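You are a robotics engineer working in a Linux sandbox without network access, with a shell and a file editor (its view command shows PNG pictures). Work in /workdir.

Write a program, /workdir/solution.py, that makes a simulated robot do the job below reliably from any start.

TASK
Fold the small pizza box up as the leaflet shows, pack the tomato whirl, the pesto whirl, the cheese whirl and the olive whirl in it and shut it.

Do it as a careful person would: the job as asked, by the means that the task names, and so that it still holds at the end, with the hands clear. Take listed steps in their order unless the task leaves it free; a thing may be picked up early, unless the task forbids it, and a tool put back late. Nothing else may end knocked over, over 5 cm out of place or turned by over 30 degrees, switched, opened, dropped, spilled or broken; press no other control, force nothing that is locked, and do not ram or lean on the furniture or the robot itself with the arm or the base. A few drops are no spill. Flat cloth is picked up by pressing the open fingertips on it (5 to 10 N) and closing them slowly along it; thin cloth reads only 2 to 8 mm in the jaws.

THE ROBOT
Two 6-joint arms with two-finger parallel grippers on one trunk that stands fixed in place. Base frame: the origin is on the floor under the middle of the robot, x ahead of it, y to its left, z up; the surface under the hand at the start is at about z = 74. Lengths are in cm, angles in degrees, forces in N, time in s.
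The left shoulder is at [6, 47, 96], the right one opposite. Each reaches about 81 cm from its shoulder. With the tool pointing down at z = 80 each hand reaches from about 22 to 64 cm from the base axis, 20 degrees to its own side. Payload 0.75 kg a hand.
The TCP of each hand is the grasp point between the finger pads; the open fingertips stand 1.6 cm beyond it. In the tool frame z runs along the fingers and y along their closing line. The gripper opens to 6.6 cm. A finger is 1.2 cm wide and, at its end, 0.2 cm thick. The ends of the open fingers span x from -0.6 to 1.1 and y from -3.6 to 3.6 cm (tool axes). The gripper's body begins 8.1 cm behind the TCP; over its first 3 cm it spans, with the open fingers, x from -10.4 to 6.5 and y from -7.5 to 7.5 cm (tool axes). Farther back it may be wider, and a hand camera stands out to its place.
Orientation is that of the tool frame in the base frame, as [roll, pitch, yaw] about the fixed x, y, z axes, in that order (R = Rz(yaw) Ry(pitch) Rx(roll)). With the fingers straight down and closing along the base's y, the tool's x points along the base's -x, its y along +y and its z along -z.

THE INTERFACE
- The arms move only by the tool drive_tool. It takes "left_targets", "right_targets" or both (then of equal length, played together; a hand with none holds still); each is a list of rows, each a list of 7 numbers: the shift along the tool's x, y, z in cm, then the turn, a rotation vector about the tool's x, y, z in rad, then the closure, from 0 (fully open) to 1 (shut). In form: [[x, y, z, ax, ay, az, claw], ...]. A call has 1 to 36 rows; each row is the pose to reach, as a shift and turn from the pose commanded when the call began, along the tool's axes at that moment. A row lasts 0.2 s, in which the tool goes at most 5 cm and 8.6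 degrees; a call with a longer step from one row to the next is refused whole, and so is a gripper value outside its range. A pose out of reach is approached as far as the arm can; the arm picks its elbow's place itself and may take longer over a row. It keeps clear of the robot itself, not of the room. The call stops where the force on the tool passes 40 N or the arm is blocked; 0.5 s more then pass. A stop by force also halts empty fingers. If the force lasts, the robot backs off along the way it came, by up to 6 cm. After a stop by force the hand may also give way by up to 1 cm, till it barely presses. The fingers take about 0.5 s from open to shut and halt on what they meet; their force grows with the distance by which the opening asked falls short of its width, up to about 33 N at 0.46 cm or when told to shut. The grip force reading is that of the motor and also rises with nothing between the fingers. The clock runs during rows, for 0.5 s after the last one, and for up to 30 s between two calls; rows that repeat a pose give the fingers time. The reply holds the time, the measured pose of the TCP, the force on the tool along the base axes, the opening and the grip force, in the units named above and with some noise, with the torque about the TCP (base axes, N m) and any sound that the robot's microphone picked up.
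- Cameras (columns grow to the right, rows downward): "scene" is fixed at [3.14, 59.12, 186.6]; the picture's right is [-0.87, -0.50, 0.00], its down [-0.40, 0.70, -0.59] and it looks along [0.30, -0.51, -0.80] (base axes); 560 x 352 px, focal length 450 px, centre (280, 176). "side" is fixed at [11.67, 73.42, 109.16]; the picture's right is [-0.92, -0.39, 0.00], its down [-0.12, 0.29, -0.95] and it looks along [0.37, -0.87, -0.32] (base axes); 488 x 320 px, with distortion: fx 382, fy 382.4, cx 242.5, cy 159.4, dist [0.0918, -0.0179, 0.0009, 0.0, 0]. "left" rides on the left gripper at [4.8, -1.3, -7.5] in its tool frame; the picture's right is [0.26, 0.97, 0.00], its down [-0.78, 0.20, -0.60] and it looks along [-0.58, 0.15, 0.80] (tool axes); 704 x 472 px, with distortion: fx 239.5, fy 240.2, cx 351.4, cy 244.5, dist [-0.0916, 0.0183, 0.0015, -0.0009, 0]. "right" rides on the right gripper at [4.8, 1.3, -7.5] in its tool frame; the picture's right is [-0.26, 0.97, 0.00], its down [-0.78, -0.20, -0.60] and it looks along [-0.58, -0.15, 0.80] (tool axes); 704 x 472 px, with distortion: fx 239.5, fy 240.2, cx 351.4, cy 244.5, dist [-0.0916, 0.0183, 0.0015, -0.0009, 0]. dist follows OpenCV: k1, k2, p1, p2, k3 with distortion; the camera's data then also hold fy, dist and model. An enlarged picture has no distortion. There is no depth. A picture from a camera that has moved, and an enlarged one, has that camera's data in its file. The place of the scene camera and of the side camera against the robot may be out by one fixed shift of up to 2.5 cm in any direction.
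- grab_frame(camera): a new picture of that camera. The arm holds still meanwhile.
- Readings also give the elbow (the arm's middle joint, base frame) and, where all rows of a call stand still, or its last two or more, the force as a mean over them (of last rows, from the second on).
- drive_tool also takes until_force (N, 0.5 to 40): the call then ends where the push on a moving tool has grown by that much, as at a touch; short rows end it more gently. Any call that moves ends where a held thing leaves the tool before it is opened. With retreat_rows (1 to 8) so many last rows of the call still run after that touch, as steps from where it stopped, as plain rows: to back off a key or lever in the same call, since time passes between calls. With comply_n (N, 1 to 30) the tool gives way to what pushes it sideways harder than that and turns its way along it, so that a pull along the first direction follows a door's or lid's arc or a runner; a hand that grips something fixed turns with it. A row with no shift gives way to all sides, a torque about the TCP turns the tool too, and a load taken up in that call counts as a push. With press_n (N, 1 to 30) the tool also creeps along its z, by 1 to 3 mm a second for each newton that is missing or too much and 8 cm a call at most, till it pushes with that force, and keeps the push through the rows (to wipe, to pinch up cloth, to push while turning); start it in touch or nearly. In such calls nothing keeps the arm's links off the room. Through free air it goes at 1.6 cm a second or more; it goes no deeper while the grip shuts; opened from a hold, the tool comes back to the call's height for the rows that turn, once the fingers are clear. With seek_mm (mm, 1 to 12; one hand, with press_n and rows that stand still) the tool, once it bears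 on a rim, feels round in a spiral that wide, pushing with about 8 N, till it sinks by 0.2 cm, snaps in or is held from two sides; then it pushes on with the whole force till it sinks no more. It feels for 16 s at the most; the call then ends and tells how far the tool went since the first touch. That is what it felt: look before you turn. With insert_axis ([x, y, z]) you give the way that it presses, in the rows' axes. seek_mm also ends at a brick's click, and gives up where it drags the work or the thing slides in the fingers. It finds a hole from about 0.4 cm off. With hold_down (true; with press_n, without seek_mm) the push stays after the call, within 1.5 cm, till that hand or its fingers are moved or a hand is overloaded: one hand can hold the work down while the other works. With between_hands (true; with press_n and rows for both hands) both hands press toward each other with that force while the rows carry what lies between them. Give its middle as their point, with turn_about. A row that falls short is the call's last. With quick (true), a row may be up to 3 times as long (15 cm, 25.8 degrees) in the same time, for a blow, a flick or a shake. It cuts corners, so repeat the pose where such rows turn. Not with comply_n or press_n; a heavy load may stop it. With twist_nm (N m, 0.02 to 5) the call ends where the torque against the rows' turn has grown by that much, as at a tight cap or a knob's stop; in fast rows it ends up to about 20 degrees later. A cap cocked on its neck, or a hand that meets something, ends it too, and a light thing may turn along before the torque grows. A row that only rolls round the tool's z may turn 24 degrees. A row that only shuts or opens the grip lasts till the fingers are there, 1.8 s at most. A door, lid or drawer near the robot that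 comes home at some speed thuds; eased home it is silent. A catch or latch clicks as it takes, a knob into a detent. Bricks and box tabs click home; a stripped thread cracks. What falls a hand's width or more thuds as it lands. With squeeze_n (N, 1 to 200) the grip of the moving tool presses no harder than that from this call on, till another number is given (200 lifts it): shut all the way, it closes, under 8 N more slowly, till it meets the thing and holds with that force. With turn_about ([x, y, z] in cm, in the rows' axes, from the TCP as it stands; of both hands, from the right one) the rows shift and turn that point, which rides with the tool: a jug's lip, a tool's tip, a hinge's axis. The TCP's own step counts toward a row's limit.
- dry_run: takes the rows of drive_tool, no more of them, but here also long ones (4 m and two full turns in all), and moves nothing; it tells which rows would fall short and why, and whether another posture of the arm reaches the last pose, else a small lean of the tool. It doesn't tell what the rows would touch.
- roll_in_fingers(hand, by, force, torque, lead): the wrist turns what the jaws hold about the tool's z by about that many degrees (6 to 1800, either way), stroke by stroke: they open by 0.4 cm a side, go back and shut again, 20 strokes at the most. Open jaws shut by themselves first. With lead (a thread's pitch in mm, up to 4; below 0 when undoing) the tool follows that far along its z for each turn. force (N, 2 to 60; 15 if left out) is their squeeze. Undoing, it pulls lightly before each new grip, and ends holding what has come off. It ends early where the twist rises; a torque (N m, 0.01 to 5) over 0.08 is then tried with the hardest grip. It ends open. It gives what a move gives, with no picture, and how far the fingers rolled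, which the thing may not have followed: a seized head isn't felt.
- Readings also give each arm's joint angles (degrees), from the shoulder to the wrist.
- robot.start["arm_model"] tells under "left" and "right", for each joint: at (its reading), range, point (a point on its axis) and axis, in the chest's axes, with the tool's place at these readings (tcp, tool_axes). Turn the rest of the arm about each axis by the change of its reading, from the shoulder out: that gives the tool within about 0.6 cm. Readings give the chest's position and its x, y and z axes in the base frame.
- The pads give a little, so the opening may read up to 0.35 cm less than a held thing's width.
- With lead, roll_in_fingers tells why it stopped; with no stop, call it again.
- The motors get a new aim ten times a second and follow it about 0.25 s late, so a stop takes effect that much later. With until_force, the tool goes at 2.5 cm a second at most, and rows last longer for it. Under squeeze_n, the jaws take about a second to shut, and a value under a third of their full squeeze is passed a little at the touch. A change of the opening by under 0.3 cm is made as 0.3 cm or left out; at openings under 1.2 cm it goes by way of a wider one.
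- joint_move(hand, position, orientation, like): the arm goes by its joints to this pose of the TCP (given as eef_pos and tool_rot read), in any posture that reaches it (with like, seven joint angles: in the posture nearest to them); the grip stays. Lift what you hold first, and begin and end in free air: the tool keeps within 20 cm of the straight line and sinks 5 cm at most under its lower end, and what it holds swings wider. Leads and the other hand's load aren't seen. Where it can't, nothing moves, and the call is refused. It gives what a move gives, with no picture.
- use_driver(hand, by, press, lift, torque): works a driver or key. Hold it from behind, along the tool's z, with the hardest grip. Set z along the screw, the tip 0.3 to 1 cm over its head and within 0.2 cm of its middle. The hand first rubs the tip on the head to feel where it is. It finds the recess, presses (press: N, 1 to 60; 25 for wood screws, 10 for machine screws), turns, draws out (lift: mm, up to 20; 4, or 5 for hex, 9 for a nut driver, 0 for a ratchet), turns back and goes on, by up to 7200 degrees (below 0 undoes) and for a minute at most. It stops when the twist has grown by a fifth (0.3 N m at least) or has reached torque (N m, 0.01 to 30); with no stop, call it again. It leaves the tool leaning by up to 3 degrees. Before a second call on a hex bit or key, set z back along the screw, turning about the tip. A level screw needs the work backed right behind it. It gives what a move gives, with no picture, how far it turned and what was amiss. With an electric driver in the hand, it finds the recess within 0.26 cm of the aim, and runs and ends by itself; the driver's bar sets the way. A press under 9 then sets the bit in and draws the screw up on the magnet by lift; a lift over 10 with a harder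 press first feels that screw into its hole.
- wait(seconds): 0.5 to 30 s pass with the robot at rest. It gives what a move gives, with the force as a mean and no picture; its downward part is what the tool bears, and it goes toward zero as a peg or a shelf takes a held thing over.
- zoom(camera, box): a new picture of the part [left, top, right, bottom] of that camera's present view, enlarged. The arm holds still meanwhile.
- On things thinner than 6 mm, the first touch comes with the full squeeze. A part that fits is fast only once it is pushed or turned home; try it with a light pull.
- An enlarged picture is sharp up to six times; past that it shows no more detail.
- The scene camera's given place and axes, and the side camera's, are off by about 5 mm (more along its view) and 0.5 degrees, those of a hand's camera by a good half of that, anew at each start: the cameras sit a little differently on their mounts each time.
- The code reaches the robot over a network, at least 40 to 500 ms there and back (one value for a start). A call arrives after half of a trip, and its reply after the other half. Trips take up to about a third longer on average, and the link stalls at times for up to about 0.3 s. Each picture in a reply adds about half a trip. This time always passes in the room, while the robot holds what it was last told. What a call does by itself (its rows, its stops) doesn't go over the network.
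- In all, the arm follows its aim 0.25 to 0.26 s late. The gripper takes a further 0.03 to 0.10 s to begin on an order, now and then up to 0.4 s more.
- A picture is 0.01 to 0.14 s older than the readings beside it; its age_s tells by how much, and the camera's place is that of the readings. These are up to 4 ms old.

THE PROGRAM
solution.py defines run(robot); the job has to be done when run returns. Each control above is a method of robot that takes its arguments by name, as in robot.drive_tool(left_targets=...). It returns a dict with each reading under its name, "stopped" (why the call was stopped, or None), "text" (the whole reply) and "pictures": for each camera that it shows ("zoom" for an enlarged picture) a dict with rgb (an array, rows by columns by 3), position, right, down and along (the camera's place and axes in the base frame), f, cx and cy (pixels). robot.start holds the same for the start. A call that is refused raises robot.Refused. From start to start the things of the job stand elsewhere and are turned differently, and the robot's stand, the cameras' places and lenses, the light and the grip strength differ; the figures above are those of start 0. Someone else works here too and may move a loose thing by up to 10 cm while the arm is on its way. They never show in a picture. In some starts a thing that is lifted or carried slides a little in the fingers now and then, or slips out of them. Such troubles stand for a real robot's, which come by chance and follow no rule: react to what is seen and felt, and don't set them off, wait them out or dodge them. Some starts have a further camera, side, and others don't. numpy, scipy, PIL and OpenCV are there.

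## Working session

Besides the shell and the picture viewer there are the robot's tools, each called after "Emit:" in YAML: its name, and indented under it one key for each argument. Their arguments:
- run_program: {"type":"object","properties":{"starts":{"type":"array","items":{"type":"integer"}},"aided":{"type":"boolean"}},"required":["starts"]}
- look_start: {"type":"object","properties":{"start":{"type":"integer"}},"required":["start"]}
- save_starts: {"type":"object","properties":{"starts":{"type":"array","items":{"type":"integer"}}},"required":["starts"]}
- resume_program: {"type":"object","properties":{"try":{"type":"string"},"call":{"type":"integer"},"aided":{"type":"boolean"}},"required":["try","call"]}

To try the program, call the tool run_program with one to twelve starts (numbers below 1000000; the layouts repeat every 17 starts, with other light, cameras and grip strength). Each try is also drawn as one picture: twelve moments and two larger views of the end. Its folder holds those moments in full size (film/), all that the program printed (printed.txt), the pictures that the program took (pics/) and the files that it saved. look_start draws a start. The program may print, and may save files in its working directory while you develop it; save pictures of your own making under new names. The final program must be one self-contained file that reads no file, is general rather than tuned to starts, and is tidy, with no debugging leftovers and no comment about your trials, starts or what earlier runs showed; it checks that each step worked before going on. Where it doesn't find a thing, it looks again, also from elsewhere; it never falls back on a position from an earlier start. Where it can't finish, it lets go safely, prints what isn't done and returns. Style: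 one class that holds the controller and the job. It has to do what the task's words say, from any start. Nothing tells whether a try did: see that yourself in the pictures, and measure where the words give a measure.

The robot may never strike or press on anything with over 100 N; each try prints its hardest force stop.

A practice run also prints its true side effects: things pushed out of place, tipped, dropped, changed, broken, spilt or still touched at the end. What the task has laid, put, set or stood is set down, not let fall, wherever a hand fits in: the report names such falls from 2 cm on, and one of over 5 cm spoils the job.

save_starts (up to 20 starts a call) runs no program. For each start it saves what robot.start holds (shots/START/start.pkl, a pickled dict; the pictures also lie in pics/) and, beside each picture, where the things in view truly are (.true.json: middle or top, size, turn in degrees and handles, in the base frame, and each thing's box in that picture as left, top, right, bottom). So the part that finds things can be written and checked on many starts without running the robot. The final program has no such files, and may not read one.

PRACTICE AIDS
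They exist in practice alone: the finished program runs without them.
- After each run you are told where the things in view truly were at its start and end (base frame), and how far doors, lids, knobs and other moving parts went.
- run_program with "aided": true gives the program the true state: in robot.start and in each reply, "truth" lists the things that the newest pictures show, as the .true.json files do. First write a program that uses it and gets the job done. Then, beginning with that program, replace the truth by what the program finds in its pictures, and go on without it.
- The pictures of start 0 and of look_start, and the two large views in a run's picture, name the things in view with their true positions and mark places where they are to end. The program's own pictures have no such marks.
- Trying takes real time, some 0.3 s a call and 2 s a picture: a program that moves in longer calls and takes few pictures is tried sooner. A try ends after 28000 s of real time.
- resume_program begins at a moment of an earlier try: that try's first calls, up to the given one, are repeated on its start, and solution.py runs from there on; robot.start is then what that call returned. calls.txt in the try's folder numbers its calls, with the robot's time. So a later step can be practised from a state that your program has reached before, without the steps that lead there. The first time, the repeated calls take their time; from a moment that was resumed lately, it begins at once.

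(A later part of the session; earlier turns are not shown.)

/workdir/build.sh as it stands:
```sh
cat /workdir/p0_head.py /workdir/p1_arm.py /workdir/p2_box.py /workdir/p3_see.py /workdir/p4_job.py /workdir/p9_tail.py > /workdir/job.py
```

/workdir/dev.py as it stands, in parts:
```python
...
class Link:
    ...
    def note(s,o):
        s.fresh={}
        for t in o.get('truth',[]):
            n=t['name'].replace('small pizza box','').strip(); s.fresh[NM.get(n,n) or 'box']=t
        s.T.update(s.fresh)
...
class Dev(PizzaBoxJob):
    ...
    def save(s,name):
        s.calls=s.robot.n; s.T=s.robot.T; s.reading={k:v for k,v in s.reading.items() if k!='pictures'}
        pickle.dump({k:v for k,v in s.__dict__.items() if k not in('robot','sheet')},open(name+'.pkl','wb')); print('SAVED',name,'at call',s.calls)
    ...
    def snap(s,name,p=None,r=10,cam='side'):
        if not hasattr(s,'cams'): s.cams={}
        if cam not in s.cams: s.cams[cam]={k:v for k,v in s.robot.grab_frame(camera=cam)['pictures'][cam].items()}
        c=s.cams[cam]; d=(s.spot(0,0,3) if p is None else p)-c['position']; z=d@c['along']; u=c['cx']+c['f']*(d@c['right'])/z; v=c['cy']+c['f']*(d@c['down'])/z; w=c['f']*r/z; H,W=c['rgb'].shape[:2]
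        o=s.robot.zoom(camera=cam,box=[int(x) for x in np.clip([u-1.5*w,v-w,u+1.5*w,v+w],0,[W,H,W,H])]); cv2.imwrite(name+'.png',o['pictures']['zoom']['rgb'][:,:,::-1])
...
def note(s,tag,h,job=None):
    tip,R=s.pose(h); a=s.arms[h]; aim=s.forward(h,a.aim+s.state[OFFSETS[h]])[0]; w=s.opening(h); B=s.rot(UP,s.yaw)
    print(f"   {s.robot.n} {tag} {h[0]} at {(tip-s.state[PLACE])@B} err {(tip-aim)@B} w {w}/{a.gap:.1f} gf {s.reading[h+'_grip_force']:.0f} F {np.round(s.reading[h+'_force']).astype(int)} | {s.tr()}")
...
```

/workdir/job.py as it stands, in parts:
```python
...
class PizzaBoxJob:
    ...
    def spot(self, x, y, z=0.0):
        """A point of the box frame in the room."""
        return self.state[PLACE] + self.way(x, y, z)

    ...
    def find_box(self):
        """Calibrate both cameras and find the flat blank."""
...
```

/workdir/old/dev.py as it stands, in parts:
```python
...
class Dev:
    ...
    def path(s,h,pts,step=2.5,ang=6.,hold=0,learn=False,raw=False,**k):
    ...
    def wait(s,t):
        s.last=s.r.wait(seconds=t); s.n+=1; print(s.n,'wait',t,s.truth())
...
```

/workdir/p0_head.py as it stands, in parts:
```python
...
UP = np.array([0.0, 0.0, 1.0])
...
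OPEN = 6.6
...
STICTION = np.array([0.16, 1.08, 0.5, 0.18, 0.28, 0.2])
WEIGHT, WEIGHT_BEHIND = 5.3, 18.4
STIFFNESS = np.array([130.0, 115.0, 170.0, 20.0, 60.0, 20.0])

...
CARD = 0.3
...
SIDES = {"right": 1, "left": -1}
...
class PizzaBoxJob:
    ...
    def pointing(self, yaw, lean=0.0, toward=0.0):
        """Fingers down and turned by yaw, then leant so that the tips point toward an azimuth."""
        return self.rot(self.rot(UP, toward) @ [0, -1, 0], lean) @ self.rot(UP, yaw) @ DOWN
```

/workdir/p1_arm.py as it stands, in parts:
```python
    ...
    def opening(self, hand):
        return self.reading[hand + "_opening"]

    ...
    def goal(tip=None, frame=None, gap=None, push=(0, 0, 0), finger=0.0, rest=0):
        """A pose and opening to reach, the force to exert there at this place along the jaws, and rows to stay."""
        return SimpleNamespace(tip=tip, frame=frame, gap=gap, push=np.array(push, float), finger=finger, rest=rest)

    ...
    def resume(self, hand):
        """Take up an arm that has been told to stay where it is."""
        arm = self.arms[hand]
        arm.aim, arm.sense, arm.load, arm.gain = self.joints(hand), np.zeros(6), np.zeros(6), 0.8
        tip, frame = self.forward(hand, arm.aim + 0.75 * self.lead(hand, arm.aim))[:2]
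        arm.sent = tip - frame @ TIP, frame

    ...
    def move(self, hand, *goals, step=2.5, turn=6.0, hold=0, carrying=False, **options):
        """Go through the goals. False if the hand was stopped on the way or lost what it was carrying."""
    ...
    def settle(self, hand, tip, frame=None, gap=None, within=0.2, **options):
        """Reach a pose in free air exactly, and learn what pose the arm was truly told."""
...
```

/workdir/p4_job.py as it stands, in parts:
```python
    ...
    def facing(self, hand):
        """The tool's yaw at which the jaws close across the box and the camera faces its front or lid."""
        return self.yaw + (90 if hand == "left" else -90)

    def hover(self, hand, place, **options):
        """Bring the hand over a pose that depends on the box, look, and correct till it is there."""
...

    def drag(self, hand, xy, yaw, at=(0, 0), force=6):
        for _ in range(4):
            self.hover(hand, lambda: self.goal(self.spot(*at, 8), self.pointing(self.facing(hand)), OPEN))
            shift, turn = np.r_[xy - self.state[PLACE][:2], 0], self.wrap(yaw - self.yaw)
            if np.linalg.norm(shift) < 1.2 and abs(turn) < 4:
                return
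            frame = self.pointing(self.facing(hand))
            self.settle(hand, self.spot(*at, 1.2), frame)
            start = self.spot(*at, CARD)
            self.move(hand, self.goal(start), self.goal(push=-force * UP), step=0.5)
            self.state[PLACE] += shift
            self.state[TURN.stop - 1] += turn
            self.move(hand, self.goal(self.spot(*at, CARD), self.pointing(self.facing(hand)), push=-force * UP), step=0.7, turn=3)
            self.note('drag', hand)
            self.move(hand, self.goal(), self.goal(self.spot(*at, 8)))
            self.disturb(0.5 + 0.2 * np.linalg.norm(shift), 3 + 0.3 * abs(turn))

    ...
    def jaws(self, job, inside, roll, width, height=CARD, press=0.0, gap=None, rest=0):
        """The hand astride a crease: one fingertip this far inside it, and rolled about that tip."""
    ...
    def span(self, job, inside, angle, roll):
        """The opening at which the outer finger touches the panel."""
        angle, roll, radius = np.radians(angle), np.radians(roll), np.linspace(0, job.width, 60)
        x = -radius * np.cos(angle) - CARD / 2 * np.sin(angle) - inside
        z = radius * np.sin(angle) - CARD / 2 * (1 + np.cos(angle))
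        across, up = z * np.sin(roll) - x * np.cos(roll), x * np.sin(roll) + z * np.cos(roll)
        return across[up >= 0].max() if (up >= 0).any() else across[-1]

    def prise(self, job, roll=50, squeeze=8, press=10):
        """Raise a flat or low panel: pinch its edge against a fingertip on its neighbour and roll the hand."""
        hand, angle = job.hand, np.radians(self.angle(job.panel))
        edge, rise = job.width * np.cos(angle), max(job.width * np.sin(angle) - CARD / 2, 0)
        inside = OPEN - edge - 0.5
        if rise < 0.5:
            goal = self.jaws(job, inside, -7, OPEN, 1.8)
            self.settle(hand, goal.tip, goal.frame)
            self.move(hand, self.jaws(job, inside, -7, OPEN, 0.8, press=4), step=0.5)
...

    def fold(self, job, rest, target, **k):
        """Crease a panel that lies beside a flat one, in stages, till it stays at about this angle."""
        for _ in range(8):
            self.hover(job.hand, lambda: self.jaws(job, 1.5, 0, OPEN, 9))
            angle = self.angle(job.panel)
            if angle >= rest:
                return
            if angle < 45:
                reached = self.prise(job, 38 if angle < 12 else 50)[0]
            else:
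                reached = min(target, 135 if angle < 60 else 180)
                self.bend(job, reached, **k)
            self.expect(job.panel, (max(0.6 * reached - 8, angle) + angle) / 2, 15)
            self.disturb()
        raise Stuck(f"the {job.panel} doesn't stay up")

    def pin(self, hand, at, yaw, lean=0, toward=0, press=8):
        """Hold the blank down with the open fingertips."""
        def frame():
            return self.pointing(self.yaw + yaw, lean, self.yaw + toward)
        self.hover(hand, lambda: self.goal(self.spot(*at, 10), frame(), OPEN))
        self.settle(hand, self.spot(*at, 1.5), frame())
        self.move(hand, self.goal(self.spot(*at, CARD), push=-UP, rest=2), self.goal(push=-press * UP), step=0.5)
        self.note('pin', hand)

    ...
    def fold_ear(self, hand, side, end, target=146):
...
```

```bash
cd /workdir; ./lg 1 105
```

```text
/workdir/runs/034_start7/
 0 look l ok 67/113 s0 box 40.7,7.6,182 err(-0.4,-0.2,-1) 
 2 look l ok 91/159 s1 box 40.7,7.4,182 err(-0.4,-0.4,-1) 
   3 settle l at [ 8.03 -8.15  1.61] err [0. 0. 0.] w 6.6/6.6 gf 0 F [ 4 -3  5] | 41.1,7.8,183  
   4 z1.0 l at [ 7.96 -7.95  1.06] err [-0.04  0.05  0.06] w 6.6/6.6 gf 0 F [-6  8  4] | 41.1,7.8,183  
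   5 z0.7 l at [ 7.87 -7.83  0.84] err [-0.13  0.17  0.14] w 6.6/6.6 gf 0 F [-4  5  5] | 41.1,7.8,183  
   6 z0.5 l at [ 7.97 -7.84  0.55] err [-0.03  0.16  0.05] w 6.6/6.6 gf 0 F [-4  6  4] | 41.1,7.8,183  
   7 z0.3 l at [ 7.9  -7.75  0.44] err [-0.1   0.25  0.14] w 6.6/6.6 gf 0 F [-4  6  8] | 41.1,7.8,183  
   8 p2 l at [ 7.9  -7.75  0.44] err [-0.1   0.25  0.14] w 6.6/6.6 gf 0 F [ 1 -2 13] | 41.1,7.8,183  
      dq [ 0.    1.65  0.21 -0.16  0.07  0.09] [ 0.66  1.   -0.01 -0.93 -1.    0.98]
   9 p4 l at [ 7.93 -7.78  0.41] err [-0.08  0.22  0.11] w 6.57/6.6 gf 0 F [ 3 -2 16] | 41.1,7.8,183  
      dq [ 0.    2.07  0.7  -0.15  0.17  0.09] [ 0.66  1.    0.89 -0.9  -1.    0.98]
   10 p6 l at [ 7.89 -7.81  0.41] err [-0.11  0.19  0.11] w 6.55/6.6 gf 0 F [ 2 -3 20] | 41.1,7.8,183  
      dq [ 0.1   2.48  0.89 -0.24  0.16  0.09] [ 0.66  1.    1.   -0.86 -1.    0.98]
   11 p9 l at [ 7.91 -7.8   0.41] err [-0.09  0.21  0.11] w 6.54/6.6 gf 0 F [ 8 -8 27] | 41.1,7.8,183  
      dq [ 0.1   3.1   1.09 -0.32  0.16  0.19] [ 0.66  1.    1.   -0.81 -1.    0.98]
   12 p12 l at [ 7.91 -7.75  0.41] err [-0.1   0.25  0.11] w 6.54/6.6 gf 0 F [ 5 -5 32] | 41.1,7.8,183  
      dq [ 0.1   3.72  1.29 -0.4   0.25  0.19] [ 0.66  1.    1.   -0.75 -1.    0.98]
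   13 p15 l at [ 7.91 -7.84  0.37] err [-0.09  0.16  0.07] w 6.52/6.6 gf 0 F [ 5 -3 36] | 41.1,7.8,183  r
      dq [ 0.1   4.33  1.39 -0.18  0.24 -0.01] [ 0.66  1.    1.   -0.7  -1.    0.98]
   14 p6 l at [ 7.89 -7.81  0.48] err [-0.11  0.19  0.18] w 6.58/6.6 gf 0 F [-4  6  0] | 41.1,7.8,183  
      dq [ 0.1   0.42 -0.11 -0.24  0.11 -0.01] [ 0.66 -1.   -1.   -0.86 -0.84  0.98]
   15 p0 l at [ 7.86 -7.78  0.52] err [-0.14  0.22  0.22] w 6.6/6.6 gf 0 F [-2  3 -5] | 41.1,7.8,183  
      dq [ 0.1  -0.82 -0.42 -0.27  0.05  0.09] [ 0.66 -1.   -1.   -0.97 -0.74  0.98]
 18 look l ok 47/76 s1 box 40.7,7.5,183 err(-0.4,-0.3,-0) 
   19 settle l at [-7.98  2.06  1.66] err [0. 0. 0.] w 6.6/6.6 gf 0 F [ 0 -1  4] | 41.1,7.8,183  
   20 z1.0 l at [-7.96  2.04  1.14] err [0.04 0.04 0.14] w 6.6/6.6 gf 0 F [-2  1  3] | 41.1,7.8,183  
   21 z0.7 l at [-7.99  2.07  0.83] err [0.01 0.07 0.13] w 6.6/6.6 gf 0 F [ 1 -1  4] | 41.1,7.8,183  
   22 z0.5 l at [-7.88  1.96  0.42] err [ 0.12 -0.04 -0.08] w 6.6/6.6 gf 0 F [-8  7  4] | 41.1,7.8,183  
   23 z0.3 l at [-7.93  2.02  0.42] err [0.07 0.02 0.12] w 6.58/6.6 gf 0 F [-8  7  6] | 41.1,7.8,183  
   24 p2 l at [-8.05  1.99  0.37] err [-0.05 -0.01  0.07] w 6.6/6.6 gf 0 F [ 17 -15  14] | 41.1,7.8,183  
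      dq [-0.12  1.78  0.6   0.07 -0.2  -0.16] [-1.    1.    1.    0.31 -1.   -1.  ]
   25 p4 l at [-7.99  1.98  0.31] err [ 0.01 -0.02  0.01] w 6.6/6.6 gf 0 F [-12  12  14] | 41.1,7.8,183  
      dq [-0.12  2.37  0.7  -0.01 -0.2  -0.16] [-1.    1.    1.    0.38 -1.   -1.  ]
   26 p6 l at [-8.01  1.99  0.31] err [-0.01 -0.    0.01] w 6.6/6.6 gf 0 F [ 9 -9 20] | 41.1,7.8,183  
      dq [-0.12  2.86  1.1   0.01 -0.3  -0.16] [-1.    1.    1.    0.44 -1.   -1.  ]
   27 p9 l at [-8.04  1.98  0.37] err [-0.04 -0.02  0.07] w 6.6/6.6 gf 0 F [ 20 -18  24] | 41.1,7.8,183  
      dq [-0.02  4.45  0.09 -0.16  0.69  0.04] [-1.    1.    1.    0.53 -1.   -1.  ]
   !! 28 ['stopped in row 1 (left hand): the force on the tool passed its limit at 40 N (the readings are
   28 p12 l at [-8.01  2.11  0.68] err [0. 0. 0.] w 6.6/6.6 gf 0 F [-21  20   2] | 41.1,7.8,183  
      dq [0. 0. 0. 0. 0. 0.] [0. 0. 0. 0. 0. 0.]
   !! 29 ['left hand out of reach, approached as far as the arm can: row 3 (row 3: joint 2 at its end (1 
   29 p15 l at [-8.15  2.17  0.74] err [0. 0. 0.] w 6.6/6.6 gf 0 F [-20  20   3] | 41.1,7.8,183  
      dq [0. 0. 0. 0. 0. 0.] [0. 0. 0. 0. 0. 0.]
   30 p6 l at [-8.12  2.14  0.39] err [-0.12  0.14  0.09] w 6.6/6.6 gf 0 F [ 17 -16  20] | 41.1,7.8,183  
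      dq [-0.02  2.81  1.35 -0.06 -0.07 -0.09] [-0.06  1.    1.   -0.18 -1.   -0.25]
   31 p0 l at [-8.22  2.24  0.4 ] err [-0.22  0.24  0.1 ] w 6.6/6.6 gf 0 F [ 23 -22  -3] | 41.2,7.7,183  
      dq [-0.02 -0.92 -0.64  0.02  0.61 -0.09] [-0.06 -1.   -1.    0.05 -1.   -0.25]
```

```bash
cd /workdir
python3 - <<'E'
s=open('p0_head.py').read()
s=s.replace("[130.0, 115.0, 170.0, 20.0, 60.0, 20.0]","[230.0, 205.0, 300.0, 36.0, 108.0, 36.0]").replace("5.3, 18.4","9.5, 18.4")
open('p0_head.py','w').write(s)
s=open('p4_job.py').read()
a=s.index('    def prise('); b=s.index('    def fold(')
s=s[:a]+'''    def prise(self, job, most, press=14):
        """Raise a flat or low panel: pinch its edge against a fingertip on its neighbour and roll the hand."""
        hand, angle = job.hand, np.radians(self.angle(job.panel))
        edge, rise = job.width * np.cos(angle), max(job.width * np.sin(angle) - CARD / 2, 0)
        inside, flat = OPEN - edge, rise < 0.8
        approach, first, height = (-7, -3, 0.8) if flat else (0, 0, 0.6)
        above = self.jaws(job, inside - 0.7, approach, OPEN, height + 1)
        self.settle(hand, above.tip, above.frame)
        held = self.move(hand, self.jaws(job, inside - 0.7, approach, OPEN, height, 3 * flat, rest=1),
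                         self.jaws(job, inside + 0.1 * flat, approach, OPEN, height, flat),
                         self.jaws(job, inside, first, OPEN, press=1, rest=1),
                         self.jaws(job, inside, first, OPEN, press=press), step=0.4, turn=2)
        self.note('down', hand, job)
        held = held and self.move(hand, self.jaws(job, inside, first, OPEN, press=press, gap=0), hold=3, squeeze_n=8)
        self.note('shut', hand, job)
        width, reached, roll = self.opening(hand), 0, first
        inside, reach = inside - (OPEN - width) / 2, width - edge
        self.arms[hand].gap = width - 0.5
        for rolls in np.linspace(first, most, 7)[1:].reshape(3, 2) if held and reach > 0.5 else ():
            goals = []
            for roll in rolls:
                along = min(rise + reach * np.sin(np.radians(roll)), job.width)
                width = np.sqrt(job.width ** 2 - along ** 2) + reach * np.cos(np.radians(roll))
                goals.append(self.jaws(job, inside, roll, width, press=press, gap=width - 0.5))
            reached = roll + np.degrees(np.arcsin(along / job.width))
            held = self.move(hand, *goals, turn=3, carrying=True)
            self.note('roll', hand, job)
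            if not held or self.opening(hand) < width - 0.4:
                break
        self.move(hand, self.jaws(job, inside, 0.8 * roll, min(self.opening(hand) + 1, OPEN), press=2),
                  self.jaws(job, inside, 5, OPEN, 0.6), self.jaws(job, inside, 0, OPEN, 7), squeeze_n=200)
        return reached

    def bend(self, job, target, most=40, press=9, hold=0):
        """Fold a steep panel over: one fingertip holds its neighbour down while the other closes on it."""
        hand, angle = job.hand, self.angle(job.panel)
        inside = min(OPEN - job.width * np.cos(np.radians(angle)) - 0.7, job.width + 0.3)
        above = self.jaws(job, inside, 0, OPEN, 1.5)
        self.settle(hand, above.tip, above.frame)
        self.move(hand, self.jaws(job, inside, 0, OPEN, press=1, rest=2), self.jaws(job, inside, 0, OPEN, press=press), step=0.5)
        self.note('down', hand, job)
        goals = []
        for bent in np.linspace(angle, target, 16):
            roll = np.clip(0.8 * (bent - max(angle, 65)), 0, most)
            goals.append(self.jaws(job, inside, roll, self.span(job, inside, bent, roll), press=press))
        for k in range(0, 16, 8):
            self.move(hand, *goals[k:k + 8], turn=4, hold=1, squeeze_n=20)
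            self.note('bend', hand, job)
        if hold:
            self.robot.wait(seconds=hold)
            self.move(hand, self.goal(push=-press * UP)); self.note('held', hand, job)
        self.move(hand, *goals[::-3], self.jaws(job, inside, 0, OPEN, press=1), self.jaws(job, inside, 0, OPEN, 7))

'''+s[b:]
s=s.replace("38 if angle < 12 else 50)[0]","36 if angle < 12 else 48)")
s=s.replace("force=6):","force=10):").replace("toward=0, press=8):","toward=0, press=12):")
open('p4_job.py','w').write(s)
E
sh build.sh
cat > solution.py <<'E'
import sys
sys.path.insert(0,'/workdir')
from dev import *
@guard
def run(robot):
    d=Dev(robot); d.find_box()
    d.hover('left',lambda:d.goal(d.spot(0,0,16),d.pointing(d.facing('left')+45,15,-45)))
    d.drag('left',(39,16),180); d.save('drag')
    for side,k in SIDES.items():
        job=SimpleNamespace(hand='left',panel=side+' side',at=(8.15*k,-2),outer=-k,width=5.1)
        d.fold(job,78,152,hold=20*(k<0))
    d.save('sides')
    d.pin('right',(0,22),180)
    d.save('pin')
    for side in SIDES:
        d.fold_ear('left',side,-1,152)
    d.hover('left',lambda:d.goal(d.spot(0,-10,12),d.pointing(d.facing('left')),OPEN))
    d.save('ears'); d.snap('ears',r=14)
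E
```

```text
(no output)
```

Emit:
run_program:
  starts: [7]
  aided: true

```text
start 7: the program ran to its end; ended at 55 s after 33 calls; force stops 0; side effects: none; picture: runs/035_start7/film.png
truly, at the start (base frame, cm): small pizza box middle [41.1, 7.8, 74.1], turned -177.0 degrees; tomato whirl middle [35.7, -35.6, 75.5], turned -81.0 degrees; small pizza box inside top [41.1, 7.7, 74.3], turned -177.0 degrees; pesto whirl middle [37.1, -44.1, 75.5], turned -11.0 degrees; cheese whirl middle [44.2, -34.2, 75.5], turned 59.0 degrees; olive whirl middle [45.6, -42.7, 75.5], turned 129.0 degrees; small pizza box right back ear middle [31.0, -3.9, 74.1], turned to 0.0 degrees (shut 90.0, open 0.0); small pizza box right side middle [30.4, 7.3, 74.1], turned to -0.0 degrees (shut 90.0, open 0.0); small pizza box back wall middle [41.7, -3.4, 74.1], turned to -0.0 degrees (shut 90.0, open 0.0); small pizza box right lid wing middle [32.6, -14.9, 74.1], turned to 0.0 degrees (shut 90.0, open 0.0); small pizza box lid middle [42.2, -14.1, 74.1], turned to 0.0 degrees (shut 90.0, open 0.0); small pizza box right front ear middle [29.8, 18.5, 74.1], turned to -0.0 degrees (shut 90.0, open 0.0); small pizza box left back ear middle [52.4, -2.8, 74.1], turned to 0.0 degrees (shut 90.0, open 0.0); small pizza box front wall middle [40.5, 19.0, 74.1], turned to -0.0 degrees (shut 90.0, open 0.0); small pizza box left side middle [51.8, 8.4, 74.1], turned to -0.0 degrees (shut 90.0, open 0.0); small baking tray middle [40.7, -39.2, 74.5], turned -81.0 degrees
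truly, at the end (base frame, cm): small pizza box middle [39.5, 15.8, 74.1], turned -178.0 degrees; tomato whirl middle [35.7, -35.6, 75.5], turned -81.0 degrees; small pizza box inside top [39.5, 15.7, 74.3], turned -178.0 degrees; pesto whirl middle [37.1, -44.1, 75.5], turned -11.0 degrees; cheese whirl middle [44.2, -34.2, 75.5], turned 59.0 degrees; olive whirl middle [45.6, -42.7, 75.5], turned 129.0 degrees; small pizza box right side middle [28.9, 15.4, 74.9], turned to 18.2 degrees (shut 90.0, open 0.0); small pizza box right front ear middle [28.5, 26.7, 74.9], turned to 0.0 degrees (shut 90.0, open 0.0); small pizza box right back ear middle [29.4, 4.3, 75.0], turned to 0.2 degrees (shut 90.0, open 0.0); small pizza box front wall middle [39.1, 27.1, 74.2], turned to 0.0 degrees (shut 90.0, open 0.0); small pizza box wall top middle [39.0, 29.9, 74.2], turned to -0.0 degrees (shut 90.0, open 0.0); small pizza box back wall middle [39.9, 4.6, 74.1], turned to -0.0 degrees (shut 90.0, open 0.0); small pizza box inner wall middle [38.9, 32.8, 74.2], turned to -0.0 degrees (shut 90.0, open 0.0); small pizza box left side middle [50.2, 16.2, 74.2], turned to 0.0 degrees (shut 90.0, open 0.0); small pizza box left front ear middle [49.8, 27.5, 74.2], turned to -0.0 degrees (shut 90.0, open 0.0); small pizza box right lid wing middle [30.7, -6.8, 74.2], turned to 0.0 degrees (shut 90.0, open 0.0)
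truly, parts that move: small pizza box right back ear turns from 90 (shut) to 0 (open) degrees: 0 at the start, 0 to 0.2 on the way, 0.2 at the end; small pizza box right side turns from 90 (shut) to 0 (open) degrees: -0 at the start, -0 to 46.3 on the way, 18.2 at the end; small pizza box back wall turns from 90 (shut) to 0 (open) degrees: -0 at the start, -0 to 0.1 on the way, -0 at the end; small pizza box right lid wing turns from 90 (shut) to 0 (open) degrees: 0 at the start, 0 to 0 on the way, 0 at the end; small pizza box lid turns from 90 (shut) to 0 (open) degrees: 0 at the start, 0 to 0 on the way, 0 at the end; small pizza box right front ear turns from 90 (shut) to 0 (open) degrees: -0 at the start, -0 to -0 on the way, 0 at the end; small pizza box left back ear turns from 90 (shut) to 0 (open) degrees: 0 at the start, 0 to 0.1 on the way, 0.1 at the end; small pizza box front wall turns from 90 (shut) to 0 (open) degrees: -0 at the start, -0 to -0 on the way, 0 at the end
```

```bash
cd /workdir; ./lg | grep -v ' ear l\| shut'
```

```text
/workdir/runs/035_start7/
 0 look l ok 67/113 s0 box 40.7,7.6,182 err(-0.4,-0.2,-1) 
 2 look l ok 75/123 s1 box 40.6,7.5,182 err(-0.5,-0.3,-1) 
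 4 look l ok 57/95 s0 box 40.7,7.4,182 err(-0.4,-0.4,-1) 
   7 drag l at [0.07 0.27 0.38] err [0.07 0.27 0.08] w 6.59/6.6 gf 0 F [ 10 -14   3] | 39.7,14.8,183  
 10 look l ok 70/113 s1 box 39.4,14.4,182 err(-0.3,-0.4,-1) 
 12 look l ok 59/96 s0 box 39.5,14.4,182 err(-0.2,-0.4,-1) 
   15 drag l at [0.02 0.24 0.32] err [0.02 0.24 0.02] w 6.59/6.6 gf 0 F [ 12 -12   4] | 39.3,15.8,182  
 18 look l ok 64/104 s1 box 39.1,15.5,181 err(-0.3,-0.4,-1) 
SAVED drag at call 18
 20 look l ok 84/137 s0 box 39.0,15.5,182 err(-0.4,-0.4,-0) 
   24 down l at [10.43 -1.97  0.21] err [0.48 0.03 0.08] w 6.6/6.6 gf 0 F [-2 -3 24] | 39.4,15.9,182  
   26 roll l at [10.13 -1.98  0.92] err [0.24 0.02 0.1 ] w 6.0/5.6 gf 6 F [-12  12  23] | 39.3,15.9,182  rs=16
   27 roll l at [ 9.88 -1.98  1.54] err [0.21 0.02 0.07] w 5.86/5.5 gf 8 F [-14  11  22] | 39.3,15.9,182  rs=31
   28 roll l at [ 9.48 -2.03  2.09] err [ 0.2  -0.03  0.07] w 5.67/5.4 gf 5 F [-13   9  22] | 39.3,15.9,182  rs=46
 31 look l ok 83/135 s0 box 39.2,15.5,182 err(-0.3,-0.3,-0) rs=18/18
Traceback (most recent call last):
  File "/workdir/dev.py", line 59, in run
    try: f(robot)
  File "solution.py", line 11, in run
    d.fold(job,78,152,hold=20*(k<0))
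  File "/workdir/job.py", line 745, in fold
    reached = self.prise(job, 36 if angle < 12 else 48)
  File "/workdir/job.py", line 693, in prise
    self.jaws(job, inside + 0.1 * flat, approach, OPEN, height, flat),
  File "/workdir/job.py", line 674, in jaws
    -press * UP, -job.outer * width / 2 * (roll > -4), rest)
TypeError: The numpy boolean negative, the `-` operator, is not supported, use the `~` operator or the logical_not function instead.
```

```bash
cd /workdir && wc -l p*.py dev.py solution.py && cat build.sh
```

```text
   93 p0_head.py
  172 p1_arm.py
   89 p2_box.py
  275 p3_see.py
  157 p4_job.py
    3 p9_tail.py
   70 dev.py
   18 solution.py
  877 total
cat /workdir/p0_head.py /workdir/p1_arm.py /workdir/p2_box.py /workdir/p3_see.py /workdir/p4_job.py /workdir/p9_tail.py > /workdir/job.py
```

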